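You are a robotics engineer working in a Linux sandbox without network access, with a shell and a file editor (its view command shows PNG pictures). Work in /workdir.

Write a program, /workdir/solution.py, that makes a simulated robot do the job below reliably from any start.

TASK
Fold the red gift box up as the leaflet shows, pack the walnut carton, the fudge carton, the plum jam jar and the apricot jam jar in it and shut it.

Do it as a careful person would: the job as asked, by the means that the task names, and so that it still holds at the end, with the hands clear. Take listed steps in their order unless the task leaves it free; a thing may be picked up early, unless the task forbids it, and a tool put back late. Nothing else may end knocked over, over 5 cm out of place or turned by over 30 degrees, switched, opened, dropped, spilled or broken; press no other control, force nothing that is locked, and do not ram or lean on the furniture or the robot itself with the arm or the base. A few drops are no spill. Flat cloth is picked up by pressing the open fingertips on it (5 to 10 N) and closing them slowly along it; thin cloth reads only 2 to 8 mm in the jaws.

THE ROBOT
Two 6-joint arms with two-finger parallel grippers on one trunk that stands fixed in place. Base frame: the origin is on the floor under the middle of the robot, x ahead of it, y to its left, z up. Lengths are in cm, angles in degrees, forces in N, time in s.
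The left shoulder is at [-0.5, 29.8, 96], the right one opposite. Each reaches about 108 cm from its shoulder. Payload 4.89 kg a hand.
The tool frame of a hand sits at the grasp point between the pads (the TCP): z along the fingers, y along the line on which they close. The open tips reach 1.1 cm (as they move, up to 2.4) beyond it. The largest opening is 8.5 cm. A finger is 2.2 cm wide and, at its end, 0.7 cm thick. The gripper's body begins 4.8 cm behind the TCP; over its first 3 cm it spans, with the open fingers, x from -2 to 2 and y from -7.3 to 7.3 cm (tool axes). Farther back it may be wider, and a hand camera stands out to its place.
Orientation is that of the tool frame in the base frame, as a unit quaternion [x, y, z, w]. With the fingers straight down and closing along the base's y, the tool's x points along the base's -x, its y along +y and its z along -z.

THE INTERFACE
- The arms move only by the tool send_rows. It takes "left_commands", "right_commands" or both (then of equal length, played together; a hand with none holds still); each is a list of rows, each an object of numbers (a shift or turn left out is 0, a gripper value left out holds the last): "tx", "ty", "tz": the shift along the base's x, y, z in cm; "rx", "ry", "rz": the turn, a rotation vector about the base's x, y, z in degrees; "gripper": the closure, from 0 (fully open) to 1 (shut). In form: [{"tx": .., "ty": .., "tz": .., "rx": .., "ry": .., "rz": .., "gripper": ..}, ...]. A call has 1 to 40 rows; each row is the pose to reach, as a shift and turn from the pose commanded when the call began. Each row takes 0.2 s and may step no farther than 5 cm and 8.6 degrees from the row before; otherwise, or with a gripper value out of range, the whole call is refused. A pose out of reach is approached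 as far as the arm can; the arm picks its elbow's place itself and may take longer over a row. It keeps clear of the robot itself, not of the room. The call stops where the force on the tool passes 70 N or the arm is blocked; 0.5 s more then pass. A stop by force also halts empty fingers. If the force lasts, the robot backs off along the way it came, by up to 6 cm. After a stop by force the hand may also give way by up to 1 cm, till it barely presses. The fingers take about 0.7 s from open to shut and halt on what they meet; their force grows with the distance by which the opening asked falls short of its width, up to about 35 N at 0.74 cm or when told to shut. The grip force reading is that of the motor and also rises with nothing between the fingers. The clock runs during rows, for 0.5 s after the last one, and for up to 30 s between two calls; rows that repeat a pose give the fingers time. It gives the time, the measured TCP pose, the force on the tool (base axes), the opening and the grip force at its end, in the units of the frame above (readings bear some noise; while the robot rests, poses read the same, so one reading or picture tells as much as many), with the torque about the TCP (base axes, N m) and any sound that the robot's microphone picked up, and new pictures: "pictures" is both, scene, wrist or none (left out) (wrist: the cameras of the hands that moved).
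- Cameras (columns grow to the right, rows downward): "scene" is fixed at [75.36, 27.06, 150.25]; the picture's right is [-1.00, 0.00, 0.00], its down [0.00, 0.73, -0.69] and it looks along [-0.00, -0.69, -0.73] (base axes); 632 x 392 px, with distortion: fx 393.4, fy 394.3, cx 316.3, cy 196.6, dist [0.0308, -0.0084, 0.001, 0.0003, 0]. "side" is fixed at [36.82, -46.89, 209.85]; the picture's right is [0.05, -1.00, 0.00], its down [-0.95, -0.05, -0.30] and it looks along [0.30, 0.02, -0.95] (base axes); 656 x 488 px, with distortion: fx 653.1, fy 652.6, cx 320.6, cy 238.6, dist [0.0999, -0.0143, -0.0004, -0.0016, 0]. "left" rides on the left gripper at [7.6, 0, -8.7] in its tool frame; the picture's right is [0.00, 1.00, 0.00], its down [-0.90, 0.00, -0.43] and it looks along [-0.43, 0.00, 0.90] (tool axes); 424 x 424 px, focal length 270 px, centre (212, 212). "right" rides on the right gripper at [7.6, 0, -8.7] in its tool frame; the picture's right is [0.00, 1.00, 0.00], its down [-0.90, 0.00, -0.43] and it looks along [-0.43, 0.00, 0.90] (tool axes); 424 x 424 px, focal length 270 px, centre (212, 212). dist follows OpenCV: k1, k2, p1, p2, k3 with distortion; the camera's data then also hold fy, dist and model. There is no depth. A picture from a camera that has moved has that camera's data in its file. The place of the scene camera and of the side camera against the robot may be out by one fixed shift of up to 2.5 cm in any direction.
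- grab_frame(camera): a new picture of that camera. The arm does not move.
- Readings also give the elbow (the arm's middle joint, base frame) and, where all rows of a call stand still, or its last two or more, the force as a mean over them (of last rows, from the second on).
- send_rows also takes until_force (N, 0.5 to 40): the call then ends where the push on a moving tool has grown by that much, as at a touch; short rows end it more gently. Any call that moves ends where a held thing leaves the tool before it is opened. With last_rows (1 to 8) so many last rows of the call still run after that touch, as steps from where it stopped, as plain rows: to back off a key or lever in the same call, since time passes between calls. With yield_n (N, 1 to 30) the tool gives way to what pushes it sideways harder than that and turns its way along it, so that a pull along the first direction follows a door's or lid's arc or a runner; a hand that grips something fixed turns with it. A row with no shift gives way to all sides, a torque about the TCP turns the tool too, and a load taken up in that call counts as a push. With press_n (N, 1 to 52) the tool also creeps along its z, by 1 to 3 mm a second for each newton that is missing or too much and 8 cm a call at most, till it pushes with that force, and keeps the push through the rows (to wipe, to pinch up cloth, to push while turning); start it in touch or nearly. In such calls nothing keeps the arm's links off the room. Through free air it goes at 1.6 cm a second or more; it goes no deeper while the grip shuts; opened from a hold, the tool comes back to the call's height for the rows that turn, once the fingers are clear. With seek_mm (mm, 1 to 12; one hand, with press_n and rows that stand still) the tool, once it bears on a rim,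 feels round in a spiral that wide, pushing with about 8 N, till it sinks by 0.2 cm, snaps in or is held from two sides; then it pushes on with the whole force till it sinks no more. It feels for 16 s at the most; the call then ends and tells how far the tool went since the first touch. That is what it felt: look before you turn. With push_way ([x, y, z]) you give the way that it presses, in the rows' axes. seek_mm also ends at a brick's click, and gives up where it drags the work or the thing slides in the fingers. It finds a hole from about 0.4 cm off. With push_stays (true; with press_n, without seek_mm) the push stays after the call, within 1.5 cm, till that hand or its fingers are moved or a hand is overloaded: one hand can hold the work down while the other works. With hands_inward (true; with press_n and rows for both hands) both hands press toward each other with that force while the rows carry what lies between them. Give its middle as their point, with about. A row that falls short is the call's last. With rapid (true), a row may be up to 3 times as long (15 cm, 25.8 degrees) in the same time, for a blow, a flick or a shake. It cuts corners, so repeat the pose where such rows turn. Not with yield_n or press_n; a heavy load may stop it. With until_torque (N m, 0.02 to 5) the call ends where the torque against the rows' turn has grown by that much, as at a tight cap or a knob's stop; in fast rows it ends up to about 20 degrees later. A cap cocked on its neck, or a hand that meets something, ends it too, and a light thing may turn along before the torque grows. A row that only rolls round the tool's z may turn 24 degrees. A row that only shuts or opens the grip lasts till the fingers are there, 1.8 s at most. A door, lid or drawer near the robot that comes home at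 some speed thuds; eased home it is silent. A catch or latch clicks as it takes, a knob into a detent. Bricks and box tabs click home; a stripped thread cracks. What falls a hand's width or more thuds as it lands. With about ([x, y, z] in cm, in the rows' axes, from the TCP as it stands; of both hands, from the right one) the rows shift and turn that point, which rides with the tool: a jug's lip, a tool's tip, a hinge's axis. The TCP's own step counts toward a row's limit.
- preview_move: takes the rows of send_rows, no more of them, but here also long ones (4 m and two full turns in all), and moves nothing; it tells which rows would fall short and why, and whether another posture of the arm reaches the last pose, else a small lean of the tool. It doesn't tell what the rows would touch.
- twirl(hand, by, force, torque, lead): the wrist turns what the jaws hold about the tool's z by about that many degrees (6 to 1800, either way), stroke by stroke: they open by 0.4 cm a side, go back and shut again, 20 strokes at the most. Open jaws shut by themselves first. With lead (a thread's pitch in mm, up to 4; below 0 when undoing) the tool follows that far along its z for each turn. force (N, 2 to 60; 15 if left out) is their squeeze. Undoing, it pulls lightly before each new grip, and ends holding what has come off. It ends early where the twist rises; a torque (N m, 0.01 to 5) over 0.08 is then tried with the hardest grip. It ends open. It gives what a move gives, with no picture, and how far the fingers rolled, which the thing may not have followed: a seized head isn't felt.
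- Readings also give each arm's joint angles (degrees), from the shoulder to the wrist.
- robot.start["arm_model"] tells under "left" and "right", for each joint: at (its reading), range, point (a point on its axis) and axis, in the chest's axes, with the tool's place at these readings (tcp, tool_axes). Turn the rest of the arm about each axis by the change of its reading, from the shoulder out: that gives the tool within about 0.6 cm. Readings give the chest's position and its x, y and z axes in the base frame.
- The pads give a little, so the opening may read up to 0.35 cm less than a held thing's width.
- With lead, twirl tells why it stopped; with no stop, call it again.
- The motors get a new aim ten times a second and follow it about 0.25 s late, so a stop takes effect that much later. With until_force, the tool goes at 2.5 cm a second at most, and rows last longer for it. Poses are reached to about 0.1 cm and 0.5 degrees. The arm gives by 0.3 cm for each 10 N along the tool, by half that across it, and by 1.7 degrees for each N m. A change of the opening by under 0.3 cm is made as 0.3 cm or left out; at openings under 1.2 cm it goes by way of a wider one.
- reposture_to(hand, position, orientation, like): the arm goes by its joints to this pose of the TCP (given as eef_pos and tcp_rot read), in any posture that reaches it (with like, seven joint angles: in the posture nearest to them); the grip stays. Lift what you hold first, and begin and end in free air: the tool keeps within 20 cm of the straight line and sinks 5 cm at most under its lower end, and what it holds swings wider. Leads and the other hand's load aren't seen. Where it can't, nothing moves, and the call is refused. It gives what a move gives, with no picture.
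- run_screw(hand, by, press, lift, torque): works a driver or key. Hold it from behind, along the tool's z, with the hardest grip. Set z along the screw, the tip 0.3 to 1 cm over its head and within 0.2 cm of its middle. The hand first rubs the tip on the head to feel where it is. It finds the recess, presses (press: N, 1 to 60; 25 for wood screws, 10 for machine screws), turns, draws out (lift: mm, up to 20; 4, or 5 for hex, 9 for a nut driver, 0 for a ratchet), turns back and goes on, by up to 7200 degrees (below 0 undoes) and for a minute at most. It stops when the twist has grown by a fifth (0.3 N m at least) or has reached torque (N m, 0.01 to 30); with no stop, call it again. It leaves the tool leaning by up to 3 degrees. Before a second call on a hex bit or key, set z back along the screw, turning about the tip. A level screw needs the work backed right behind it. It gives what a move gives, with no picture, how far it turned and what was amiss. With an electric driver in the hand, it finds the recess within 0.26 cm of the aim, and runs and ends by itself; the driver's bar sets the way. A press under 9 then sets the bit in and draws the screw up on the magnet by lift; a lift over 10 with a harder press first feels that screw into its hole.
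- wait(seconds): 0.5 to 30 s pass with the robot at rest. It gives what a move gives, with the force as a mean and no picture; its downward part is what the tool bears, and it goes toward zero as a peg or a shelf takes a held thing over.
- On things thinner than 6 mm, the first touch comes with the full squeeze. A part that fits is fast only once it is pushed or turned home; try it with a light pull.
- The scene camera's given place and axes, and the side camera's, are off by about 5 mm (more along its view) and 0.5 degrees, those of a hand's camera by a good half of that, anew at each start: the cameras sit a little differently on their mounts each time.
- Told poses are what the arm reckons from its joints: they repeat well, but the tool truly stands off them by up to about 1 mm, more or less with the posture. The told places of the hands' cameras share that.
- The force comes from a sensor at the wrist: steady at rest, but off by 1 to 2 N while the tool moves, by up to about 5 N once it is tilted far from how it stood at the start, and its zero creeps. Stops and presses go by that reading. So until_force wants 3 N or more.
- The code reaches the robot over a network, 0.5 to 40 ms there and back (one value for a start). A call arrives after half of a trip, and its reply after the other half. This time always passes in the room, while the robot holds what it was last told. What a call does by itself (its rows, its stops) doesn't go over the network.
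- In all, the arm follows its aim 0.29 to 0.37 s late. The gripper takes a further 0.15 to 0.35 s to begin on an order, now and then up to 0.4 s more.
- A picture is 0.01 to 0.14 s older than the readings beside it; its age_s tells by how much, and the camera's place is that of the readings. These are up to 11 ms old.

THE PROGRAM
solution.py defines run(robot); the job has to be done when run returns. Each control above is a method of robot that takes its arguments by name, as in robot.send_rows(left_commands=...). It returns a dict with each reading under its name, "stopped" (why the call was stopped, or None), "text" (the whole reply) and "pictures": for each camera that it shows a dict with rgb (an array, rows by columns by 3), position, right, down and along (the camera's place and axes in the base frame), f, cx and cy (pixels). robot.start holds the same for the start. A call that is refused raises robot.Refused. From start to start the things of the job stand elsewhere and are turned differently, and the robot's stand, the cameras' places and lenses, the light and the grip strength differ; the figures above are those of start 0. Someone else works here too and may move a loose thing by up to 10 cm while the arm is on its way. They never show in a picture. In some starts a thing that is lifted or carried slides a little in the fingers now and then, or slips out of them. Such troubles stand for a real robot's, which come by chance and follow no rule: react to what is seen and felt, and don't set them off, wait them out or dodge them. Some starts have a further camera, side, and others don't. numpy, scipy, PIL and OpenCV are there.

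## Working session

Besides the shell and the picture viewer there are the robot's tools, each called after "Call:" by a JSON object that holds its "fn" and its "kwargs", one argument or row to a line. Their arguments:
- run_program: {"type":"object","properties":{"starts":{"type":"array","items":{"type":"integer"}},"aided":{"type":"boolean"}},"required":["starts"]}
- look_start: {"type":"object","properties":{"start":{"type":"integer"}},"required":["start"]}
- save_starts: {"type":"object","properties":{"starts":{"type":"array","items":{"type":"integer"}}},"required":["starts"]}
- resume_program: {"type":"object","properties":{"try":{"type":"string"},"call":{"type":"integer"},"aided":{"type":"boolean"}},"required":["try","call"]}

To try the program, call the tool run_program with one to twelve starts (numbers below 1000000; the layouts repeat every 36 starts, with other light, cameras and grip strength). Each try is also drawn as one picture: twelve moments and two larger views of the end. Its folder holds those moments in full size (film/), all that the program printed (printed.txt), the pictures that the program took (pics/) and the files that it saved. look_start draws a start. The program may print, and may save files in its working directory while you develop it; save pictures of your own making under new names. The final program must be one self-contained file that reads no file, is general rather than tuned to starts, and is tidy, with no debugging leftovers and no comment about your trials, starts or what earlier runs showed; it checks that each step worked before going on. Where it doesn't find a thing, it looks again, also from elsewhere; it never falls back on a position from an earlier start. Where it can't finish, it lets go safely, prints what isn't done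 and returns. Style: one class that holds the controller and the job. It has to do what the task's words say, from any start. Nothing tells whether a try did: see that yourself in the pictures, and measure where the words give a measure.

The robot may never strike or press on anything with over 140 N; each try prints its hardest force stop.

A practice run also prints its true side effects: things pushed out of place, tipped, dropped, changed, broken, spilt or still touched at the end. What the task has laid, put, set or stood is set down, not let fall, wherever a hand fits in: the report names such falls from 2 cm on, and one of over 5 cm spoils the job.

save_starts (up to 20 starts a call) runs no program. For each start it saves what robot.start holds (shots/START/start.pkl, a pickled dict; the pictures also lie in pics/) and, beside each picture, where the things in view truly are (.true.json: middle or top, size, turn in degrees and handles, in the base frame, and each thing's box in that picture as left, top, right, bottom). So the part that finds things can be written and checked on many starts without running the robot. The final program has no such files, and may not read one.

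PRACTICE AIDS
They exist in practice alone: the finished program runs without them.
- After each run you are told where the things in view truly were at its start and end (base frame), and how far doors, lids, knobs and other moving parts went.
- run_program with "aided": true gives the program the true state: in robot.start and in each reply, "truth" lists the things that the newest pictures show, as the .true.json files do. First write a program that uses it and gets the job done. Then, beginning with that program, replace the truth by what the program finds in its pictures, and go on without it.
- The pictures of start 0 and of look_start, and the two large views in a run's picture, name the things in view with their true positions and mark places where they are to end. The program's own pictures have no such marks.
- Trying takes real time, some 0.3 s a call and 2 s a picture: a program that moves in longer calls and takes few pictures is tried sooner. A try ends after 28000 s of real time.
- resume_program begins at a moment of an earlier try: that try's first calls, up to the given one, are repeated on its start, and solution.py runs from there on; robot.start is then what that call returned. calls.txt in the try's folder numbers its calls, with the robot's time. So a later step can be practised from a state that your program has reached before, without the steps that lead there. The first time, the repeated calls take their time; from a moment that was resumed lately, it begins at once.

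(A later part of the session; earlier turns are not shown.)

Call:
{"fn": "run_program", "kwargs": {
  "starts": [218,219,220,221,222,223,224,225,226,227,228,229],
  "aided": false
}}

```text
start 218: the program ran to its end; ended at 957 s after 531 calls; force stops 0; side effects: none; picture: runs/072_start218/film.png
truly, at the start (base frame, cm): red gift box middle [78.1, -29.1, 74.1], turned -95.0 degrees; walnut carton middle [92.2, -5.5, 75.1], turned -89.0 degrees; red gift box inside top [78.5, -29.1, 74.3], turned -95.0 degrees; fudge carton middle [87.1, -53.8, 75.1], turned -62.0 degrees; plum jam jar middle [64.5, -2.2, 76.0], turned -94.0 degrees; apricot jam jar middle [70.2, -59.9, 76.0], turned -107.0 degrees; red gift box right front ear middle [67.7, -40.4, 74.1], turned to -0.0 degrees (shut 90.0, open 0.0); jar lid middle [72.5, 12.0, 75.3], turned 0.0 degrees; red gift box front wall middle [68.8, -28.2, 74.1], turned to 0.0 degrees (shut 90.0, open 0.0); red gift box left front ear middle [70.0, -16.0, 74.1], turned to -0.0 degrees (shut 90.0, open 0.0); sauerkraut jar middle [77.5, 27.0, 80.2], turned -90.0 degrees; airlock cap middle [83.5, 8.5, 74.8], turned 0.0 degrees; red gift box left inner wall middle [80.0, -8.8, 74.1], turned to 0.0 degrees (shut 90.0, open 0.0); red gift box right wall top middle [76.6, -45.8, 74.1], turned to 0.0 degrees (shut 90.0, open 0.0); red gift box right outer wall middle [76.9, -42.2, 74.1], turned to 0.0 degrees (shut 90.0, open 0.0); airlock float middle [83.5, 15.5, 75.7], turned 0.0 degrees
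truly, at the end (base frame, cm): red gift box middle [73.2, -22.1, 74.1], turned -90.0 degrees; walnut carton middle [73.2, -16.8, 75.4], turned -90.0 degrees; red gift box inside top [73.6, -22.1, 74.3], turned -90.0 degrees; fudge carton middle [73.4, -27.3, 75.4], turned -91.0 degrees; plum jam jar middle [76.5, -22.0, 76.3], turned -124.0 degrees; apricot jam jar middle [70.7, -22.0, 76.3], turned -106.0 degrees; jar lid middle [72.5, 12.0, 75.3], turned 0.0 degrees; red gift box right wall top middle [73.2, -31.6, 80.7], turned to 90.8 degrees (shut 90.0, open 0.0); red gift box right front ear middle [69.7, -31.6, 77.4], turned to 89.5 degrees (shut 90.0, open 0.0); red gift box right outer wall middle [73.2, -31.9, 77.5], turned to 89.6 degrees (shut 90.0, open 0.0); red gift box right lid wing middle [73.2, -30.8, 78.1], turned to 89.1 degrees (shut 90.0, open 0.0); red gift box right inner wall middle [73.2, -31.2, 77.5], turned to 88.6 degrees (shut 90.0, open 0.0); red gift box right back ear middle [76.5, -31.6, 77.3], turned to 89.6 degrees (shut 90.0, open 0.0); red gift box lid middle [73.2, -22.1, 80.5], turned to 91.1 degrees (shut 90.0, open 0.0); red gift box front wall middle [67.0, -22.1, 77.4], turned to 89.3 degrees (shut 90.0, open 0.0); red gift box tuck flap middle [67.3, -22.1, 77.3], turned to 88.5 degrees (shut 90.0, open 0.0)
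truly, parts that move: red gift box right front ear turns from 90 (shut) to 0 (open) degrees: -0 at the start, -0 to 113.7 on the way, 89.5 at the end; red gift box front wall turns from 90 (shut) to 0 (open) degrees: 0 at the start, 0 to 105.2 on the way, 89.3 at the end; red gift box left front ear turns from 90 (shut) to 0 (open) degrees: -0 at the start, -0 to 110 on the way, 89.5 at the end; red gift box left inner wall turns from 90 (shut) to 0 (open) degrees: 0 at the start, 0 to 107.7 on the way, 85.9 at the end; red gift box right wall top turns from 90 (shut) to 0 (open) degrees: 0 at the start, -0.2 to 99.4 on the way, 90.8 at the end; red gift box right outer wall turns from 90 (shut) to 0 (open) degrees: 0 at the start, -0.1 to 104.4 on the way, 89.6 at the end; red gift box right inner wall turns from 90 (shut) to 0 (open) degrees: 0 at the start, 0 to 106.9 on the way, 88.6 at the end; red gift box left wall top turns from 90 (shut) to 0 (open) degrees: 0 at the start, -0.1 to 99.5 on the way, 94.5 at the end
The gift box is folded, packed and shut.

start 219: the program ran to its end; ended at 948 s after 532 calls; force stops 0; side effects: none; picture: runs/072_start219/film.png
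truly, at the start (base frame, cm): red gift box middle [80.0, -30.9, 74.1], turned -91.0 degrees; walnut carton middle [101.9, -11.8, 75.1], turned -87.0 degrees; red gift box inside top [80.4, -30.9, 74.3], turned -91.0 degrees; fudge carton middle [91.0, -53.1, 75.1], turned -90.0 degrees; plum jam jar middle [70.9, -0.2, 76.0], turned -69.0 degrees; apricot jam jar middle [73.4, -59.3, 76.0], turned -103.0 degrees; jar lid middle [72.5, 12.0, 75.3], turned 0.0 degrees; red gift box left front ear middle [70.8, -18.5, 74.1], turned to -0.0 degrees (shut 90.0, open 0.0); red gift box left inner wall middle [80.2, -10.5, 74.1], turned to 0.0 degrees (shut 90.0, open 0.0); red gift box left wall top middle [80.1, -14.1, 74.1], turned to 0.0 degrees (shut 90.0, open 0.0); red gift box left outer wall middle [80.1, -17.7, 74.1], turned to 0.0 degrees (shut 90.0, open 0.0); airlock cap middle [83.5, 8.5, 74.8], turned 0.0 degrees; red gift box right front ear middle [70.6, -43.0, 74.1], turned to -0.0 degrees (shut 90.0, open 0.0); airlock float middle [83.5, 15.5, 75.7], turned 0.0 degrees; red gift box front wall middle [70.6, -30.8, 74.1], turned to 0.0 degrees (shut 90.0, open 0.0); sauerkraut jar middle [77.5, 27.0, 80.2], turned -90.0 degrees
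truly, at the end (base frame, cm): red gift box middle [73.1, -22.0, 74.1], turned -90.0 degrees; walnut carton middle [73.0, -16.8, 75.4], turned -90.0 degrees; red gift box inside top [73.5, -22.0, 74.3], turned -90.0 degrees; fudge carton middle [73.3, -27.3, 75.4], turned -88.0 degrees; plum jam jar middle [76.3, -22.0, 76.3], turned -100.0 degrees; apricot jam jar middle [70.6, -22.0, 76.3], turned -102.0 degrees; sauerkraut jar middle [77.5, 27.0, 80.2], turned -90.0 degrees; jar lid middle [72.5, 12.0, 75.3], turned 0.0 degrees; red gift box right wall top middle [73.1, -31.5, 80.7], turned to 91.5 degrees (shut 90.0, open 0.0); red gift box right front ear middle [69.7, -31.5, 77.4], turned to 89.5 degrees (shut 90.0, open 0.0); red gift box right outer wall middle [73.2, -31.8, 77.5], turned to 89.6 degrees (shut 90.0, open 0.0); red gift box right lid wing middle [73.2, -30.7, 78.1], turned to 89.1 degrees (shut 90.0, open 0.0); red gift box right inner wall middle [73.1, -31.1, 77.5], turned to 87.8 degrees (shut 90.0, open 0.0); red gift box right back ear middle [76.5, -31.5, 77.3], turned to 89.6 degrees (shut 90.0, open 0.0); airlock float middle [83.5, 15.5, 75.7], turned 0.0 degrees; red gift box lid middle [73.1, -22.0, 80.5], turned to 91.1 degrees (shut 90.0, open 0.0)
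truly, parts that move: red gift box left front ear turns from 90 (shut) to 0 (open) degrees: -0 at the start, -0 to 110.3 on the way, 89.5 at the end; red gift box left inner wall turns from 90 (shut) to 0 (open) degrees: 0 at the start, 0 to 107.4 on the way, 85.9 at the end; red gift box left wall top turns from 90 (shut) to 0 (open) degrees: 0 at the start, -0.1 to 99.5 on the way, 94.5 at the end; red gift box left outer wall turns from 90 (shut) to 0 (open) degrees: 0 at the start, -0.1 to 102.5 on the way, 89.6 at the end; red gift box right front ear turns from 90 (shut) to 0 (open) degrees: -0 at the start, -0 to 105.5 on the way, 89.5 at the end; red gift box front wall turns from 90 (shut) to 0 (open) degrees: 0 at the start, 0 to 105.1 on the way, 89.2 at the end; red gift box right inner wall turns from 90 (shut) to 0 (open) degrees: 0 at the start, 0 to 109.4 on the way, 87.8 at the end; red gift box right wall top turns from 90 (shut) to 0 (open) degrees: 0 at the start, -0.1 to 99.3 on the way, 91.5 at the end
The gift box is folded, packed and shut.

start 220: the program ran to its end; ended at 988 s after 536 calls; force stops 0; side effects: none; picture: runs/072_start220/film.png
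truly, at the start (base frame, cm): red gift box middle [73.2, -34.9, 74.1], turned -96.0 degrees; walnut carton middle [86.1, -5.4, 75.1], turned -87.0 degrees; red gift box inside top [73.6, -34.9, 74.3], turned -96.0 degrees; fudge carton middle [89.4, -58.7, 75.1], turned -84.0 degrees; plum jam jar middle [82.0, 1.7, 76.0], turned -76.0 degrees; apricot jam jar middle [67.7, -60.7, 76.0], turned -97.0 degrees; jar lid middle [72.5, 12.0, 75.3], turned 0.0 degrees; airlock cap middle [83.5, 8.5, 74.8], turned 0.0 degrees; airlock float middle [83.5, 15.5, 75.7], turned 0.0 degrees; red gift box right front ear middle [62.6, -46.1, 74.1], turned to -0.0 degrees (shut 90.0, open 0.0); red gift box left inner wall middle [75.3, -14.6, 74.1], turned to 0.0 degrees (shut 90.0, open 0.0); sauerkraut jar middle [77.5, 27.0, 80.2], turned -90.0 degrees; red gift box right inner wall middle [71.1, -55.2, 74.1], turned to 0.0 degrees (shut 90.0, open 0.0); red gift box right wall top middle [71.4, -51.6, 74.1], turned to 0.0 degrees (shut 90.0, open 0.0); red gift box left wall top middle [74.9, -18.2, 74.1], turned to 0.0 degrees (shut 90.0, open 0.0); red gift box right outer wall middle [71.8, -48.0, 74.1], turned to 0.0 degrees (shut 90.0, open 0.0)
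truly, at the end (base frame, cm): red gift box middle [73.2, -22.0, 74.1], turned -91.0 degrees; walnut carton middle [73.6, -16.7, 75.4], turned -90.0 degrees; red gift box inside top [73.6, -22.0, 74.3], turned -91.0 degrees; fudge carton middle [73.9, -27.2, 75.4], turned -90.0 degrees; plum jam jar middle [76.7, -22.0, 76.3], turned -104.0 degrees; apricot jam jar middle [71.3, -21.9, 76.3], turned -98.0 degrees; sauerkraut jar middle [77.5, 27.0, 80.2], turned -90.0 degrees; jar lid middle [72.5, 12.0, 75.3], turned 0.0 degrees; red gift box right wall top middle [73.1, -31.5, 80.8], turned to 89.7 degrees (shut 90.0, open 0.0); red gift box right outer wall middle [73.1, -31.8, 77.5], turned to 89.6 degrees (shut 90.0, open 0.0); red gift box right lid wing middle [73.2, -30.7, 78.1], turned to 89.1 degrees (shut 90.0, open 0.0); red gift box right inner wall middle [73.1, -31.1, 77.5], turned to 89.7 degrees (shut 90.0, open 0.0); red gift box right back ear middle [76.5, -31.5, 77.3], turned to 89.6 degrees (shut 90.0, open 0.0); airlock float middle [83.5, 15.5, 75.7], turned 0.0 degrees; red gift box lid middle [73.3, -22.0, 80.5], turned to 91.1 degrees (shut 90.0, open 0.0); red gift box front wall middle [67.0, -21.9, 77.4], turned to 89.3 degrees (shut 90.0, open 0.0)
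truly, parts that move: red gift box right front ear turns from 90 (shut) to 0 (open) degrees: -0 at the start, -0 to 118.2 on the way, 89.5 at the end; red gift box left inner wall turns from 90 (shut) to 0 (open) degrees: 0 at the start, -10.4 to 108.9 on the way, 87.5 at the end; red gift box right inner wall turns from 90 (shut) to 0 (open) degrees: 0 at the start, 0 to 110.4 on the way, 89.7 at the end; red gift box right wall top turns from 90 (shut) to 0 (open) degrees: 0 at the start, -0.1 to 99.5 on the way, 89.7 at the end; red gift box left wall top turns from 90 (shut) to 0 (open) degrees: 0 at the start, -2.1 to 99.1 on the way, 92.8 at the end; red gift box right outer wall turns from 90 (shut) to 0 (open) degrees: 0 at the start, -0.1 to 106.6 on the way, 89.6 at the end; red gift box left outer wall turns from 90 (shut) to 0 (open) degrees: 0 at the start, -0.1 to 115.3 on the way, 89.6 at the end; red gift box left front ear turns from 90 (shut) to 0 (open) degrees: -0 at the start, -0 to 143.9 on the way, 89.5 at the end
The gift box is folded, packed and shut.

start 221: the program ran to its end; ended at 1009 s after 533 calls; force stops 0; side effects: none; picture: runs/072_start221/film.png
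truly, at the start (base frame, cm): red gift box middle [78.5, -32.7, 74.1], turned -84.0 degrees; walnut carton middle [93.6, -10.3, 75.1], turned -119.0 degrees; red gift box inside top [78.9, -32.7, 74.3], turned -84.0 degrees; fudge carton middle [91.9, -55.1, 75.1], turned -90.0 degrees; plum jam jar middle [67.6, -5.0, 76.0], turned -73.0 degrees; apricot jam jar middle [76.8, -60.6, 76.0], turned -111.0 degrees; red gift box right front ear middle [70.6, -45.9, 74.1], turned to -0.0 degrees (shut 90.0, open 0.0); red gift box front wall middle [69.1, -33.7, 74.1], turned to 0.0 degrees (shut 90.0, open 0.0); jar lid middle [72.5, 12.0, 75.3], turned 0.0 degrees; red gift box left front ear middle [67.9, -21.5, 74.1], turned to -0.0 degrees (shut 90.0, open 0.0); red gift box left inner wall middle [76.3, -12.5, 74.1], turned to 0.0 degrees (shut 90.0, open 0.0); red gift box left wall top middle [76.7, -16.0, 74.1], turned to 0.0 degrees (shut 90.0, open 0.0); red gift box left outer wall middle [77.1, -19.6, 74.1], turned to 0.0 degrees (shut 90.0, open 0.0); red gift box right outer wall middle [79.9, -45.8, 74.1], turned to 0.0 degrees (shut 90.0, open 0.0); red gift box right wall top middle [80.3, -49.4, 74.1], turned to 0.0 degrees (shut 90.0, open 0.0); airlock cap middle [83.5, 8.5, 74.8], turned 0.0 degrees
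truly, at the end (base frame, cm): red gift box middle [73.3, -22.0, 74.1], turned -90.0 degrees; walnut carton middle [73.2, -16.8, 75.4], turned -90.0 degrees; red gift box inside top [73.7, -22.0, 74.3], turned -90.0 degrees; fudge carton middle [73.7, -27.2, 75.4], turned -88.0 degrees; plum jam jar middle [76.7, -22.0, 76.3], turned -102.0 degrees; apricot jam jar middle [70.9, -21.9, 76.3], turned -111.0 degrees; sauerkraut jar middle [77.5, 27.0, 80.2], turned -90.0 degrees; jar lid middle [72.5, 12.0, 75.3], turned 0.0 degrees; red gift box right wall top middle [73.3, -31.5, 80.8], turned to 87.4 degrees (shut 90.0, open 0.0); red gift box right front ear middle [69.8, -31.5, 77.4], turned to 89.5 degrees (shut 90.0, open 0.0); red gift box right outer wall middle [73.3, -31.8, 77.5], turned to 89.6 degrees (shut 90.0, open 0.0); red gift box right lid wing middle [73.3, -30.7, 78.1], turned to 89.1 degrees (shut 90.0, open 0.0); red gift box right inner wall middle [73.3, -31.1, 77.5], turned to 92.0 degrees (shut 90.0, open 0.0); red gift box right back ear middle [76.6, -31.5, 77.3], turned to 89.6 degrees (shut 90.0, open 0.0); airlock float middle [83.5, 15.5, 75.7], turned 0.0 degrees; red gift box lid middle [73.3, -22.0, 80.5], turned to 91.1 degrees (shut 90.0, open 0.0)
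truly, parts that move: red gift box right front ear turns from 90 (shut) to 0 (open) degrees: -0 at the start, -0 to 110.9 on the way, 89.5 at the end; red gift box front wall turns from 90 (shut) to 0 (open) degrees: 0 at the start, 0 to 104.9 on the way, 89.2 at the end; red gift box left front ear turns from 90 (shut) to 0 (open) degrees: -0 at the start, -0 to 112.9 on the way, 89.5 at the end; red gift box left inner wall turns from 90 (shut) to 0 (open) degrees: 0 at the start, 0 to 107.2 on the way, 88 at the end; red gift box left wall top turns from 90 (shut) to 0 (open) degrees: 0 at the start, -0.1 to 99.5 on the way, 92.4 at the end; red gift box left outer wall turns from 90 (shut) to 0 (open) degrees: 0 at the start, -0.1 to 104.5 on the way, 89.6 at the end; red gift box right outer wall turns from 90 (shut) to 0 (open) degrees: 0 at the start, 0 to 102.6 on the way, 89.6 at the end; red gift box right wall top turns from 90 (shut) to 0 (open) degrees: 0 at the start, -0.2 to 99.4 on the way, 87.4 at the end
The gift box is folded, packed and shut.

start 222: the program ran to its end; ended at 1027 s after 557 calls; force stops 1, the hardest at 70 N; side effects: none; picture: runs/072_start222/film.png
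truly, at the start (base frame, cm): red gift box middle [73.1, -28.2, 74.1], turned -84.0 degrees; walnut carton middle [94.4, -4.4, 75.1], turned -111.0 degrees; red gift box inside top [73.5, -28.2, 74.3], turned -84.0 degrees; fudge carton middle [87.0, -54.7, 75.1], turned -95.0 degrees; plum jam jar middle [81.7, -1.4, 76.0], turned -57.0 degrees; apricot jam jar middle [68.1, -57.8, 76.0], turned -58.0 degrees; red gift box right front ear middle [65.1, -41.4, 74.1], turned to -0.0 degrees (shut 90.0, open 0.0); red gift box front wall middle [63.8, -29.2, 74.1], turned to 0.0 degrees (shut 90.0, open 0.0); red gift box right outer wall middle [74.5, -41.3, 74.1], turned to 0.0 degrees (shut 90.0, open 0.0); red gift box right wall top middle [74.9, -44.9, 74.1], turned to 0.0 degrees (shut 90.0, open 0.0); red gift box right inner wall middle [75.2, -48.5, 74.1], turned to 0.0 degrees (shut 90.0, open 0.0); stoneware weight middle [70.5, 41.0, 75.4], turned 0.0 degrees; red gift box left front ear middle [62.6, -17.0, 74.1], turned to -0.0 degrees (shut 90.0, open 0.0); red gift box right back ear middle [83.7, -39.5, 74.1], turned to 0.0 degrees (shut 90.0, open 0.0); airlock body middle [81.5, 41.0, 77.7], turned 0.0 degrees; red gift box back wall middle [82.6, -27.3, 74.1], turned to -0.0 degrees (shut 90.0, open 0.0)
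truly, at the end (base frame, cm): red gift box middle [73.2, -22.0, 74.1], turned -90.0 degrees; walnut carton middle [73.3, -16.8, 75.4], turned -89.0 degrees; red gift box inside top [73.6, -22.0, 74.3], turned -90.0 degrees; fudge carton middle [73.6, -27.2, 75.4], turned -90.0 degrees; plum jam jar middle [76.7, -22.0, 76.3], turned -80.0 degrees; apricot jam jar middle [71.0, -22.0, 76.3], turned -57.0 degrees; sauerkraut jar middle [77.5, 27.0, 80.2], turned -90.0 degrees; jar lid middle [72.5, 12.0, 75.3], turned 0.0 degrees; red gift box right wall top middle [73.3, -31.5, 80.7], turned to 91.6 degrees (shut 90.0, open 0.0); stoneware weight middle [70.5, 41.0, 75.4], turned 0.0 degrees; red gift box right front ear middle [69.8, -31.5, 77.4], turned to 89.5 degrees (shut 90.0, open 0.0); red gift box right outer wall middle [73.3, -31.8, 77.5], turned to 89.6 degrees (shut 90.0, open 0.0); red gift box right lid wing middle [73.3, -30.7, 78.1], turned to 89.1 degrees (shut 90.0, open 0.0); red gift box right inner wall middle [73.3, -31.1, 77.5], turned to 87.7 degrees (shut 90.0, open 0.0); red gift box right back ear middle [76.6, -31.5, 77.3], turned to 89.6 degrees (shut 90.0, open 0.0); airlock body middle [81.5, 41.0, 77.7], turned 0.0 degrees
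truly, parts that move: red gift box right front ear turns from 90 (shut) to 0 (open) degrees: -0 at the start, -0 to 111.6 on the way, 89.5 at the end; red gift box front wall turns from 90 (shut) to 0 (open) degrees: 0 at the start, 0 to 104.3 on the way, 89.3 at the end; red gift box right outer wall turns from 90 (shut) to 0 (open) degrees: 0 at the start, -0.1 to 103.2 on the way, 89.6 at the end; red gift box right wall top turns from 90 (shut) to 0 (open) degrees: 0 at the start, -0.1 to 99.5 on the way, 91.6 at the end; red gift box right inner wall turns from 90 (shut) to 0 (open) degrees: 0 at the start, 0 to 109.5 on the way, 87.7 at the end; red gift box left front ear turns from 90 (shut) to 0 (open) degrees: -0 at the start, -0 to 110.6 on the way, 89.5 at the end; red gift box right back ear turns from 90 (shut) to 0 (open) degrees: 0 at the start, 0 to 110 on the way, 89.6 at the end; red gift box back wall turns from 90 (shut) to 0 (open) degrees: -0 at the start, -0 to 92.2 on the way, 91.1 at the end
The gift box is folded, packed and shut.

start 223: the program ran to its end; ended at 968 s after 535 calls; force stops 0; side effects: none; picture: runs/072_start223/film.png
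truly, at the start (base frame, cm): red gift box middle [76.2, -26.4, 74.1], turned -94.0 degrees; walnut carton middle [96.9, -8.5, 75.1], turned -69.0 degrees; red gift box inside top [76.6, -26.4, 74.3], turned -94.0 degrees; fudge carton middle [86.7, -54.2, 75.1], turned -106.0 degrees; plum jam jar middle [85.6, -0.2, 76.0], turned -119.0 degrees; apricot jam jar middle [77.5, -59.4, 76.0], turned -98.0 degrees; red gift box left front ear middle [67.9, -13.5, 74.1], turned to -0.0 degrees (shut 90.0, open 0.0); jar lid middle [72.5, 12.0, 75.3], turned 0.0 degrees; red gift box left inner wall middle [77.8, -6.1, 74.1], turned to 0.0 degrees (shut 90.0, open 0.0); red gift box left wall top middle [77.5, -9.7, 74.1], turned to 0.0 degrees (shut 90.0, open 0.0); red gift box left outer wall middle [77.2, -13.3, 74.1], turned to 0.0 degrees (shut 90.0, open 0.0); airlock cap middle [83.5, 8.5, 74.8], turned 0.0 degrees; red gift box front wall middle [66.8, -25.7, 74.1], turned to 0.0 degrees (shut 90.0, open 0.0); red gift box left back ear middle [86.5, -14.9, 74.1], turned to 0.0 degrees (shut 90.0, open 0.0); sauerkraut jar middle [77.5, 27.0, 80.2], turned -90.0 degrees; red gift box right front ear middle [66.0, -37.9, 74.1], turned to -0.0 degrees (shut 90.0, open 0.0)
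truly, at the end (base frame, cm): red gift box middle [73.4, -21.8, 74.1], turned -91.0 degrees; walnut carton middle [73.6, -16.5, 75.4], turned -94.0 degrees; red gift box inside top [73.8, -21.9, 74.3], turned -91.0 degrees; fudge carton middle [73.7, -27.0, 75.4], turned -89.0 degrees; apricot jam jar middle [71.0, -21.8, 76.3], turned -98.0 degrees; sauerkraut jar middle [77.5, 27.0, 80.2], turned -90.0 degrees; jar lid middle [72.5, 12.0, 75.3], turned 0.0 degrees; red gift box right wall top middle [73.3, -31.4, 80.7], turned to 91.3 degrees (shut 90.0, open 0.0); red gift box right front ear middle [69.8, -31.3, 77.4], turned to 89.5 degrees (shut 90.0, open 0.0); red gift box right outer wall middle [73.2, -31.7, 77.5], turned to 89.6 degrees (shut 90.0, open 0.0); red gift box right lid wing middle [73.3, -30.6, 78.1], turned to 89.1 degrees (shut 90.0, open 0.0); red gift box right inner wall middle [73.3, -31.0, 77.5], turned to 88.1 degrees (shut 90.0, open 0.0); red gift box right back ear middle [76.6, -31.4, 77.3], turned to 89.6 degrees (shut 90.0, open 0.0); red gift box lid middle [73.4, -21.8, 80.5], turned to 91.1 degrees (shut 90.0, open 0.0); red gift box front wall middle [67.2, -21.8, 77.4], turned to 89.2 degrees (shut 90.0, open 0.0); red gift box tuck flap middle [67.5, -21.8, 77.3], turned to 88.5 degrees (shut 90.0, open 0.0)
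truly, parts that move: red gift box left front ear turns from 90 (shut) to 0 (open) degrees: -0 at the start, -0 to 108.4 on the way, 89.5 at the end; red gift box left inner wall turns from 90 (shut) to 0 (open) degrees: 0 at the start, 0 to 108.4 on the way, 89.1 at the end; red gift box left wall top turns from 90 (shut) to 0 (open) degrees: 0 at the start, -0.2 to 99.3 on the way, 91.3 at the end; red gift box left outer wall turns from 90 (shut) to 0 (open) degrees: 0 at the start, 0 to 101.3 on the way, 89.6 at the end; red gift box front wall turns from 90 (shut) to 0 (open) degrees: 0 at the start, 0 to 106.2 on the way, 89.2 at the end; red gift box left back ear turns from 90 (shut) to 0 (open) degrees: 0 at the start, 0 to 108.6 on the way, 89.6 at the end; red gift box right front ear turns from 90 (shut) to 0 (open) degrees: -0 at the start, -0 to 110.1 on the way, 89.5 at the end; red gift box right inner wall turns from 90 (shut) to 0 (open) degrees: 0 at the start, 0 to 110.1 on the way, 88.1 at the end
The gift box is folded, packed and shut.

start 224: the program ran to its end; ended at 941 s after 526 calls; force stops 0; side effects: none; picture: runs/072_start224/film.png
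truly, at the start (base frame, cm): red gift box middle [73.9, -27.1, 74.1], turned -86.0 degrees; walnut carton middle [95.7, -5.0, 75.1], turned -100.0 degrees; red gift box inside top [74.3, -27.1, 74.3], turned -86.0 degrees; fudge carton middle [90.4, -54.8, 75.1], turned -83.0 degrees; plum jam jar middle [87.0, 1.2, 76.0], turned -74.0 degrees; apricot jam jar middle [84.7, -65.2, 76.0], turned -66.0 degrees; red gift box right front ear middle [65.4, -39.9, 74.1], turned to -0.0 degrees (shut 90.0, open 0.0); red gift box front wall middle [64.5, -27.7, 74.1], turned to 0.0 degrees (shut 90.0, open 0.0); jar lid middle [72.5, 12.0, 75.3], turned 0.0 degrees; red gift box left inner wall middle [72.6, -6.8, 74.1], turned to 0.0 degrees (shut 90.0, open 0.0); red gift box left front ear middle [63.8, -15.5, 74.1], turned to -0.0 degrees (shut 90.0, open 0.0); red gift box left wall top middle [72.8, -10.3, 74.1], turned to 0.0 degrees (shut 90.0, open 0.0); red gift box right outer wall middle [74.8, -40.2, 74.1], turned to 0.0 degrees (shut 90.0, open 0.0); red gift box left outer wall middle [73.1, -14.0, 74.1], turned to 0.0 degrees (shut 90.0, open 0.0); red gift box right wall top middle [75.0, -43.8, 74.1], turned to 0.0 degrees (shut 90.0, open 0.0); red gift box right inner wall middle [75.2, -47.4, 74.1], turned to 0.0 degrees (shut 90.0, open 0.0)
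truly, at the end (base frame, cm): red gift box middle [73.4, -22.2, 74.1], turned -89.0 degrees; walnut carton middle [73.6, -17.0, 75.4], turned -89.0 degrees; red gift box inside top [73.8, -22.2, 74.3], turned -89.0 degrees; fudge carton middle [74.0, -27.5, 75.4], turned -90.0 degrees; plum jam jar middle [76.8, -22.2, 76.3], turned -101.0 degrees; apricot jam jar middle [71.4, -22.2, 76.3], turned -65.0 degrees; sauerkraut jar middle [77.5, 27.0, 80.2], turned -90.0 degrees; jar lid middle [72.5, 12.0, 75.3], turned 0.0 degrees; red gift box right wall top middle [73.5, -31.7, 80.7], turned to 90.4 degrees (shut 90.0, open 0.0); red gift box right front ear middle [70.0, -31.7, 77.4], turned to 89.5 degrees (shut 90.0, open 0.0); red gift box right outer wall middle [73.5, -32.0, 77.5], turned to 89.6 degrees (shut 90.0, open 0.0); red gift box right lid wing middle [73.5, -30.9, 78.1], turned to 89.1 degrees (shut 90.0, open 0.0); red gift box right inner wall middle [73.5, -31.3, 77.5], turned to 89.0 degrees (shut 90.0, open 0.0); red gift box right back ear middle [76.8, -31.6, 77.3], turned to 89.6 degrees (shut 90.0, open 0.0); airlock float middle [83.5, 15.5, 75.7], turned 0.0 degrees; red gift box front wall middle [67.2, -22.2, 77.4], turned to 89.2 degrees (shut 90.0, open 0.0)
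truly, parts that move: red gift box right front ear turns from 90 (shut) to 0 (open) degrees: -0 at the start, -0 to 107.8 on the way, 89.5 at the end; red gift box front wall turns from 90 (shut) to 0 (open) degrees: 0 at the start, 0 to 105.4 on the way, 89.2 at the end; red gift box left inner wall turns from 90 (shut) to 0 (open) degrees: 0 at the start, 0 to 109.9 on the way, 88.7 at the end; red gift box left front ear turns from 90 (shut) to 0 (open) degrees: -0 at the start, -0 to 109.6 on the way, 89.5 at the end; red gift box left wall top turns from 90 (shut) to 0 (open) degrees: 0 at the start, -0.2 to 99.4 on the way, 91.6 at the end; red gift box right outer wall turns from 90 (shut) to 0 (open) degrees: 0 at the start, -0.1 to 100.7 on the way, 89.6 at the end; red gift box left outer wall turns from 90 (shut) to 0 (open) degrees: 0 at the start, -0.1 to 102 on the way, 89.6 at the end; red gift box right wall top turns from 90 (shut) to 0 (open) degrees: 0 at the start, -0.2 to 99.2 on the way, 90.4 at the end
The gift box is folded, packed and shut.

start 225: the program ran to its end; ended at 1075 s after 593 calls; force stops 0; side effects: none; picture: runs/072_start225/film.png
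truly, at the start (base frame, cm): red gift box middle [77.2, -29.9, 74.1], turned -93.0 degrees; walnut carton middle [95.5, -11.0, 75.1], turned -116.0 degrees; red gift box inside top [77.6, -29.9, 74.3], turned -93.0 degrees; fudge carton middle [88.2, -58.6, 75.1], turned -120.0 degrees; plum jam jar middle [71.5, -2.5, 76.0], turned -71.0 degrees; apricot jam jar middle [74.4, -60.5, 76.0], turned -114.0 degrees; red gift box left front ear middle [68.6, -17.1, 74.1], turned to -0.0 degrees (shut 90.0, open 0.0); jar lid middle [72.5, 12.0, 75.3], turned 0.0 degrees; red gift box left inner wall middle [78.4, -9.5, 74.1], turned to 0.0 degrees (shut 90.0, open 0.0); red gift box left wall top middle [78.2, -13.1, 74.1], turned to 0.0 degrees (shut 90.0, open 0.0); red gift box right front ear middle [67.1, -41.5, 74.1], turned to -0.0 degrees (shut 90.0, open 0.0); red gift box left outer wall middle [78.0, -16.7, 74.1], turned to 0.0 degrees (shut 90.0, open 0.0); red gift box right inner wall middle [75.9, -50.2, 74.1], turned to 0.0 degrees (shut 90.0, open 0.0); red gift box front wall middle [67.8, -29.3, 74.1], turned to 0.0 degrees (shut 90.0, open 0.0); airlock cap middle [83.5, 8.5, 74.8], turned 0.0 degrees; red gift box right wall top middle [76.2, -46.6, 74.1], turned to 0.0 degrees (shut 90.0, open 0.0)
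truly, at the end (base frame, cm): red gift box middle [73.2, -21.9, 74.1], turned -90.0 degrees; walnut carton middle [73.5, -16.7, 75.4], turned -92.0 degrees; red gift box inside top [73.6, -21.9, 74.3], turned -90.0 degrees; fudge carton middle [73.8, -27.2, 75.4], turned -86.0 degrees; plum jam jar middle [76.8, -21.9, 76.3], turned -100.0 degrees; apricot jam jar middle [71.1, -21.9, 76.3], turned -114.0 degrees; jar lid middle [72.5, 12.0, 75.3], turned 0.0 degrees; red gift box right wall top middle [73.2, -31.4, 80.8], turned to 89.7 degrees (shut 90.0, open 0.0); red gift box right front ear middle [69.8, -31.4, 77.4], turned to 89.5 degrees (shut 90.0, open 0.0); red gift box right outer wall middle [73.2, -31.8, 77.5], turned to 89.6 degrees (shut 90.0, open 0.0); red gift box right lid wing middle [73.3, -30.7, 78.1], turned to 89.1 degrees (shut 90.0, open 0.0); red gift box right inner wall middle [73.2, -31.1, 77.5], turned to 89.6 degrees (shut 90.0, open 0.0); red gift box right back ear middle [76.5, -31.4, 77.3], turned to 89.6 degrees (shut 90.0, open 0.0); airlock float middle [83.5, 15.5, 75.7], turned 0.0 degrees; red gift box lid middle [73.3, -21.9, 80.5], turned to 91.1 degrees (shut 90.0, open 0.0); red gift box front wall middle [67.0, -21.9, 77.4], turned to 89.2 degrees (shut 90.0, open 0.0)
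truly, parts that move: red gift box left front ear turns from 90 (shut) to 0 (open) degrees: -0 at the start, -0 to 112.6 on the way, 89.5 at the end; red gift box left inner wall turns from 90 (shut) to 0 (open) degrees: 0 at the start, 0 to 110.2 on the way, 88.5 at the end; red gift box left wall top turns from 90 (shut) to 0 (open) degrees: 0 at the start, -0.4 to 98.9 on the way, 91.9 at the end; red gift box right front ear turns from 90 (shut) to 0 (open) degrees: -0 at the start, -0 to 110.6 on the way, 89.5 at the end; red gift box left outer wall turns from 90 (shut) to 0 (open) degrees: 0 at the start, -0.1 to 104 on the way, 89.6 at the end; red gift box right inner wall turns from 90 (shut) to 0 (open) degrees: 0 at the start, 0 to 111.2 on the way, 89.6 at the end; red gift box front wall turns from 90 (shut) to 0 (open) degrees: 0 at the start, 0 to 104.6 on the way, 89.2 at the end; red gift box right wall top turns from 90 (shut) to 0 (open) degrees: 0 at the start, -0.1 to 99.6 on the way, 89.7 at the end
The gift box is folded, packed and shut.

start 226: the program ran to its end; ended at 997 s after 539 calls; force stops 1, the hardest at 70 N; side effects: none; picture: runs/072_start226/film.png
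truly, at the start (base frame, cm): red gift box middle [73.5, -31.0, 74.1], turned -88.0 degrees; walnut carton middle [84.5, -5.6, 75.1], turned -110.0 degrees; red gift box inside top [73.9, -31.0, 74.3], turned -88.0 degrees; fudge carton middle [91.9, -50.9, 75.1], turned -64.0 degrees; plum jam jar middle [72.4, 0.7, 76.0], turned -109.0 degrees; apricot jam jar middle [88.5, -60.4, 76.0], turned -90.0 degrees; red gift box right front ear middle [64.6, -43.5, 74.1], turned to -0.0 degrees (shut 90.0, open 0.0); red gift box right wall top middle [74.0, -47.8, 74.1], turned to 0.0 degrees (shut 90.0, open 0.0); red gift box right inner wall middle [74.1, -51.4, 74.1], turned to 0.0 degrees (shut 90.0, open 0.0); red gift box right outer wall middle [73.9, -44.2, 74.1], turned to 0.0 degrees (shut 90.0, open 0.0); red gift box front wall middle [64.1, -31.3, 74.1], turned to 0.0 degrees (shut 90.0, open 0.0); jar lid middle [72.5, 12.0, 75.3], turned 0.0 degrees; red gift box right back ear middle [83.2, -43.0, 74.1], turned to 0.0 degrees (shut 90.0, open 0.0); red gift box left inner wall middle [73.0, -10.7, 74.1], turned to 0.0 degrees (shut 90.0, open 0.0); red gift box left front ear middle [63.9, -19.0, 74.1], turned to -0.0 degrees (shut 90.0, open 0.0); red gift box left wall top middle [73.1, -14.2, 74.1], turned to 0.0 degrees (shut 90.0, open 0.0)
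truly, at the end (base frame, cm): red gift box middle [68.9, -23.2, 74.1], turned -90.0 degrees; walnut carton middle [74.1, -78.0, 75.1], turned -90.0 degrees; red gift box inside top [69.3, -23.2, 74.3], turned -90.0 degrees; fudge carton middle [91.9, -50.9, 75.1], turned -64.0 degrees; plum jam jar middle [65.2, -78.0, 76.0], turned -139.0 degrees; apricot jam jar middle [88.5, -60.4, 76.0], turned -90.0 degrees; red gift box right lid wing middle [76.0, -34.3, 86.8], turned to -0.2 degrees (shut 90.0, open 0.0); red gift box right wall top middle [68.9, -32.7, 80.7], turned to 93.1 degrees (shut 90.0, open 0.0); red gift box right front ear middle [65.5, -32.7, 77.3], turned to 89.5 degrees (shut 90.0, open 0.0); red gift box right outer wall middle [68.9, -33.0, 77.5], turned to 89.6 degrees (shut 90.0, open 0.0); jar lid middle [72.5, 12.0, 75.3], turned 0.0 degrees; red gift box right inner wall middle [68.9, -32.3, 77.5], turned to 86.2 degrees (shut 90.0, open 0.0); red gift box right back ear middle [72.4, -32.7, 77.4], turned to 89.5 degrees (shut 90.0, open 0.0); red gift box tuck flap middle [77.0, -23.1, 95.6], turned to 0.5 degrees (shut 90.0, open 0.0); red gift box lid middle [76.0, -23.1, 86.7], turned to -5.4 degrees (shut 90.0, open 0.0); red gift box left inner wall middle [68.8, -7.9, 82.9], turned to 14.8 degrees (shut 90.0, open 0.0)
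truly, parts that move: red gift box right front ear turns from 90 (shut) to 0 (open) degrees: -0 at the start, -0 to 109.5 on the way, 89.5 at the end; red gift box right wall top turns from 90 (shut) to 0 (open) degrees: 0 at the start, 0 to 99.6 on the way, 93.1 at the end; red gift box right inner wall turns from 90 (shut) to 0 (open) degrees: 0 at the start, 0 to 108.3 on the way, 86.2 at the end; red gift box right outer wall turns from 90 (shut) to 0 (open) degrees: 0 at the start, -0.1 to 101.8 on the way, 89.6 at the end; red gift box front wall turns from 90 (shut) to 0 (open) degrees: 0 at the start, 0 to 105.8 on the way, 89.5 at the end; red gift box right back ear turns from 90 (shut) to 0 (open) degrees: 0 at the start, 0 to 110 on the way, 89.5 at the end; red gift box left inner wall turns from 90 (shut) to 0 (open) degrees: 0 at the start, 0 to 36.8 on the way, 14.8 at the end; red gift box left front ear turns from 90 (shut) to 0 (open) degrees: -0 at the start, -0 to 107.8 on the way, 86.4 at the end
Stopped: could not lock the right wall: the tabs of the right wall did not click. Not done: folding the box up, packing, shutting the box.

start 227: the program ran to its end; ended at 964 s after 536 calls; force stops 0; side effects: none; picture: runs/072_start227/film.png
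truly, at the start (base frame, cm): red gift box middle [78.7, -35.4, 74.1], turned -86.0 degrees; walnut carton middle [95.6, -14.6, 75.1], turned -79.0 degrees; red gift box inside top [79.1, -35.4, 74.3], turned -86.0 degrees; fudge carton middle [90.5, -54.0, 75.1], turned -90.0 degrees; plum jam jar middle [67.0, -0.5, 76.0], turned -64.0 degrees; apricot jam jar middle [77.9, -63.1, 76.0], turned -88.0 degrees; jar lid middle [72.5, 12.0, 75.3], turned 0.0 degrees; red gift box left inner wall middle [77.4, -15.1, 74.1], turned to 0.0 degrees (shut 90.0, open 0.0); red gift box left front ear middle [68.6, -23.8, 74.1], turned to -0.0 degrees (shut 90.0, open 0.0); red gift box left wall top middle [77.6, -18.7, 74.1], turned to 0.0 degrees (shut 90.0, open 0.0); airlock cap middle [83.5, 8.5, 74.8], turned 0.0 degrees; red gift box front wall middle [69.3, -36.1, 74.1], turned to 0.0 degrees (shut 90.0, open 0.0); red gift box left outer wall middle [77.8, -22.3, 74.1], turned to 0.0 degrees (shut 90.0, open 0.0); airlock float middle [83.5, 15.5, 75.7], turned 0.0 degrees; red gift box right front ear middle [70.2, -48.3, 74.1], turned to -0.0 degrees (shut 90.0, open 0.0); sauerkraut jar middle [77.5, 27.0, 80.2], turned -90.0 degrees
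truly, at the end (base frame, cm): red gift box middle [73.2, -22.1, 74.1], turned -90.0 degrees; walnut carton middle [73.4, -16.8, 75.4], turned -92.0 degrees; red gift box inside top [73.6, -22.1, 74.3], turned -90.0 degrees; fudge carton middle [73.5, -27.3, 75.4], turned -88.0 degrees; plum jam jar middle [76.6, -22.0, 76.3], turned -96.0 degrees; apricot jam jar middle [70.9, -22.1, 76.3], turned -88.0 degrees; sauerkraut jar middle [77.5, 27.0, 80.2], turned -90.0 degrees; jar lid middle [72.5, 12.0, 75.3], turned 0.0 degrees; red gift box right wall top middle [73.3, -31.6, 80.7], turned to 91.4 degrees (shut 90.0, open 0.0); red gift box right front ear middle [69.8, -31.6, 77.4], turned to 89.5 degrees (shut 90.0, open 0.0); red gift box right outer wall middle [73.3, -31.9, 77.5], turned to 89.6 degrees (shut 90.0, open 0.0); red gift box right lid wing middle [73.3, -30.8, 78.1], turned to 89.1 degrees (shut 90.0, open 0.0); red gift box right inner wall middle [73.3, -31.2, 77.5], turned to 88.0 degrees (shut 90.0, open 0.0); red gift box right back ear middle [76.6, -31.6, 77.3], turned to 89.6 degrees (shut 90.0, open 0.0); airlock float middle [83.5, 15.5, 75.7], turned 0.0 degrees; red gift box lid middle [73.3, -22.1, 80.5], turned to 91.2 degrees (shut 90.0, open 0.0)
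truly, parts that move: red gift box left inner wall turns from 90 (shut) to 0 (open) degrees: 0 at the start, 0 to 109.5 on the way, 85.9 at the end; red gift box left front ear turns from 90 (shut) to 0 (open) degrees: -0 at the start, -0 to 106.1 on the way, 89.5 at the end; red gift box left wall top turns from 90 (shut) to 0 (open) degrees: 0 at the start, 0 to 99.5 on the way, 94.4 at the end; red gift box front wall turns from 90 (shut) to 0 (open) degrees: 0 at the start, 0 to 105.8 on the way, 89.3 at the end; red gift box left outer wall turns from 90 (shut) to 0 (open) degrees: 0 at the start, -0.1 to 100 on the way, 89.6 at the end; red gift box right front ear turns from 90 (shut) to 0 (open) degrees: -0 at the start, -0 to 111.8 on the way, 89.5 at the end; red gift box right wall top turns from 90 (shut) to 0 (open) degrees: 0 at the start, -0.1 to 99.4 on the way, 91.4 at the end; red gift box right inner wall turns from 90 (shut) to 0 (open) degrees: 0 at the start, 0 to 106.4 on the way, 88 at the end
The gift box is folded, packed and shut.

start 228: the program ran to its end; ended at 999 s after 554 calls; force stops 1, the hardest at 70 N; side effects: none; picture: runs/072_start228/film.png
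truly, at the start (base frame, cm): red gift box middle [77.8, -29.9, 74.1], turned -87.0 degrees; walnut carton middle [92.4, -9.2, 75.1], turned -109.0 degrees; red gift box inside top [78.2, -29.9, 74.3], turned -87.0 degrees; fudge carton middle [90.5, -55.7, 75.1], turned -110.0 degrees; plum jam jar middle [67.4, -1.8, 76.0], turned -74.0 degrees; apricot jam jar middle [67.8, -59.0, 76.0], turned -52.0 degrees; jar lid middle [72.5, 12.0, 75.3], turned 0.0 degrees; red gift box right front ear middle [69.1, -42.6, 74.1], turned to -0.0 degrees (shut 90.0, open 0.0); sauerkraut jar middle [77.5, 27.0, 80.2], turned -90.0 degrees; red gift box front wall middle [68.4, -30.4, 74.1], turned to 0.0 degrees (shut 90.0, open 0.0); airlock cap middle [83.5, 8.5, 74.8], turned 0.0 degrees; red gift box left inner wall middle [76.7, -9.6, 74.1], turned to 0.0 degrees (shut 90.0, open 0.0); airlock float middle [83.5, 15.5, 75.7], turned 0.0 degrees; red gift box left front ear middle [67.8, -18.2, 74.1], turned to -0.0 degrees (shut 90.0, open 0.0); red gift box left wall top middle [76.9, -13.1, 74.1], turned to 0.0 degrees (shut 90.0, open 0.0); red gift box right wall top middle [78.6, -46.7, 74.1], turned to 0.0 degrees (shut 90.0, open 0.0)
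truly, at the end (base frame, cm): red gift box middle [73.3, -21.9, 74.1], turned -91.0 degrees; walnut carton middle [73.3, -16.6, 75.4], turned -90.0 degrees; red gift box inside top [73.7, -21.9, 74.3], turned -91.0 degrees; fudge carton middle [73.5, -27.1, 75.4], turned -92.0 degrees; plum jam jar middle [76.5, -21.9, 76.3], turned -106.0 degrees; apricot jam jar middle [70.9, -21.8, 76.3], turned -54.0 degrees; sauerkraut jar middle [77.5, 27.0, 80.2], turned -90.0 degrees; jar lid middle [72.5, 12.0, 75.3], turned 0.0 degrees; red gift box right wall top middle [73.1, -31.4, 80.7], turned to 90.7 degrees (shut 90.0, open 0.0); red gift box right front ear middle [69.6, -31.3, 77.4], turned to 89.5 degrees (shut 90.0, open 0.0); red gift box right outer wall middle [73.1, -31.7, 77.5], turned to 89.6 degrees (shut 90.0, open 0.0); red gift box right lid wing middle [73.1, -30.6, 78.1], turned to 89.1 degrees (shut 90.0, open 0.0); red gift box right inner wall middle [73.1, -31.0, 77.5], turned to 88.6 degrees (shut 90.0, open 0.0); red gift box right back ear middle [76.4, -31.5, 77.3], turned to 89.6 degrees (shut 90.0, open 0.0); airlock float middle [83.5, 15.5, 75.7], turned 0.0 degrees; red gift box lid middle [73.3, -21.9, 80.5], turned to 91.1 degrees (shut 90.0, open 0.0)
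truly, parts that move: red gift box right front ear turns from 90 (shut) to 0 (open) degrees: -0 at the start, -0 to 111.6 on the way, 89.5 at the end; red gift box front wall turns from 90 (shut) to 0 (open) degrees: 0 at the start, 0 to 104.6 on the way, 89.2 at the end; red gift box left inner wall turns from 90 (shut) to 0 (open) degrees: 0 at the start, -0.1 to 110.5 on the way, 88.6 at the end; red gift box left front ear turns from 90 (shut) to 0 (open) degrees: -0 at the start, -0 to 109.4 on the way, 89.5 at the end; red gift box left wall top turns from 90 (shut) to 0 (open) degrees: 0 at the start, -0.2 to 99.2 on the way, 91.7 at the end; red gift box right wall top turns from 90 (shut) to 0 (open) degrees: 0 at the start, -0.1 to 93.7 on the way, 90.7 at the end; red gift box right inner wall turns from 90 (shut) to 0 (open) degrees: 0 at the start, 0 to 109.8 on the way, 88.6 at the end; red gift box right outer wall turns from 90 (shut) to 0 (open) degrees: 0 at the start, -0.1 to 103 on the way, 89.6 at the end
The gift box is folded, packed and shut.

start 229: the program ran to its end; ended at 987 s after 543 calls; force stops 0; side effects: none; picture: runs/072_start229/film.png
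truly, at the start (base frame, cm): red gift box middle [77.2, -33.4, 74.1], turned -81.0 degrees; walnut carton middle [87.8, -9.3, 75.1], turned -62.0 degrees; red gift box inside top [77.6, -33.3, 74.3], turned -81.0 degrees; fudge carton middle [91.8, -51.3, 75.1], turned -84.0 degrees; plum jam jar middle [84.2, 0.7, 76.0], turned -67.0 degrees; apricot jam jar middle [65.9, -61.3, 76.0], turned -62.0 degrees; red gift box front wall middle [67.9, -34.8, 74.1], turned to 0.0 degrees (shut 90.0, open 0.0); red gift box right front ear middle [69.8, -46.9, 74.1], turned to -0.0 degrees (shut 90.0, open 0.0); jar lid middle [72.5, 12.0, 75.3], turned 0.0 degrees; red gift box left inner wall middle [74.1, -13.2, 74.1], turned to 0.0 degrees (shut 90.0, open 0.0); red gift box left front ear middle [66.1, -22.7, 74.1], turned to -0.0 degrees (shut 90.0, open 0.0); red gift box left wall top middle [74.7, -16.8, 74.1], turned to 0.0 degrees (shut 90.0, open 0.0); red gift box left outer wall middle [75.2, -20.4, 74.1], turned to 0.0 degrees (shut 90.0, open 0.0); airlock cap middle [83.5, 8.5, 74.8], turned 0.0 degrees; red gift box right outer wall middle [79.2, -46.4, 74.1], turned to 0.0 degrees (shut 90.0, open 0.0); red gift box right wall top middle [79.7, -50.0, 74.1], turned to 0.0 degrees (shut 90.0, open 0.0)
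truly, at the end (base frame, cm): red gift box middle [73.3, -21.9, 74.1], turned -91.0 degrees; walnut carton middle [73.5, -16.6, 75.4], turned -90.0 degrees; red gift box inside top [73.7, -21.9, 74.3], turned -91.0 degrees; fudge carton middle [73.3, -27.1, 75.4], turned -91.0 degrees; plum jam jar middle [76.2, -21.9, 76.3], turned -96.0 degrees; apricot jam jar middle [70.9, -21.8, 76.3], turned -63.0 degrees; jar lid middle [72.5, 12.0, 75.3], turned 0.0 degrees; red gift box right wall top middle [73.1, -31.4, 80.7], turned to 91.2 degrees (shut 90.0, open 0.0); red gift box right front ear middle [69.7, -31.4, 77.4], turned to 89.5 degrees (shut 90.0, open 0.0); red gift box right outer wall middle [73.1, -31.8, 77.5], turned to 89.6 degrees (shut 90.0, open 0.0); red gift box right lid wing middle [73.2, -30.7, 78.1], turned to 89.1 degrees (shut 90.0, open 0.0); red gift box right inner wall middle [73.1, -31.1, 77.5], turned to 88.1 degrees (shut 90.0, open 0.0); red gift box right back ear middle [76.5, -31.5, 77.3], turned to 89.6 degrees (shut 90.0, open 0.0); airlock float middle [83.5, 15.5, 75.7], turned 0.0 degrees; red gift box lid middle [73.3, -21.9, 80.5], turned to 91.1 degrees (shut 90.0, open 0.0); red gift box front wall middle [67.1, -21.8, 77.4], turned to 89.2 degrees (shut 90.0, open 0.0)
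truly, parts that move: red gift box front wall turns from 90 (shut) to 0 (open) degrees: 0 at the start, 0 to 105.5 on the way, 89.2 at the end; red gift box right front ear turns from 90 (shut) to 0 (open) degrees: -0 at the start, -0 to 113 on the way, 89.5 at the end; red gift box left inner wall turns from 90 (shut) to 0 (open) degrees: 0 at the start, 0 to 101.7 on the way, 88.1 at the end; red gift box left front ear turns from 90 (shut) to 0 (open) degrees: -0 at the start, -0 to 108.2 on the way, 89.5 at the end; red gift box left wall top turns from 90 (shut) to 0 (open) degrees: 0 at the start, -0.1 to 99.4 on the way, 92 at the end; red gift box left outer wall turns from 90 (shut) to 0 (open) degrees: 0 at the start, -0.1 to 101.6 on the way, 89.6 at the end; red gift box right outer wall turns from 90 (shut) to 0 (open) degrees: 0 at the start, 0 to 104.6 on the way, 89.6 at the end; red gift box right wall top turns from 90 (shut) to 0 (open) degrees: 0 at the start, -0.1 to 94.5 on the way, 91.2 at the end
The gift box is folded, packed and shut.
```

```bash
cd /workdir; ls runs/072_start226 runs/072_start226/pics | head -30; sed -n 1,5p runs/072_start226/calls.txt | cut -c1-300; for s in 222 226 228; do echo == $s; grep -n -i -E "70 N|limit|blocked|click" runs/072_start$s/calls.txt | cut -c1-260 | head -12; done
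```

```text
runs/072_start226:
calls.txt
film
film.png
pics
printed.txt
solution.py

runs/072_start226/pics:
000_left.json
000_left.png
000_right.json
000_right.png
000_scene.json
000_scene.png
000_side.json
000_side.png
005_left.json
005_left.png
009_right.json
009_right.png
011_right.json
011_right.png
014_right.json
014_right.png
016_right.json
016_right.png
019_right.json
019_right.png
024_right.json
1 1.5 s send_rows
2 3.0 s send_rows
3 5.0 s send_rows
4 5.1 s grab_frame
5 8.3 s send_rows
== 222
== 226
== 228
```

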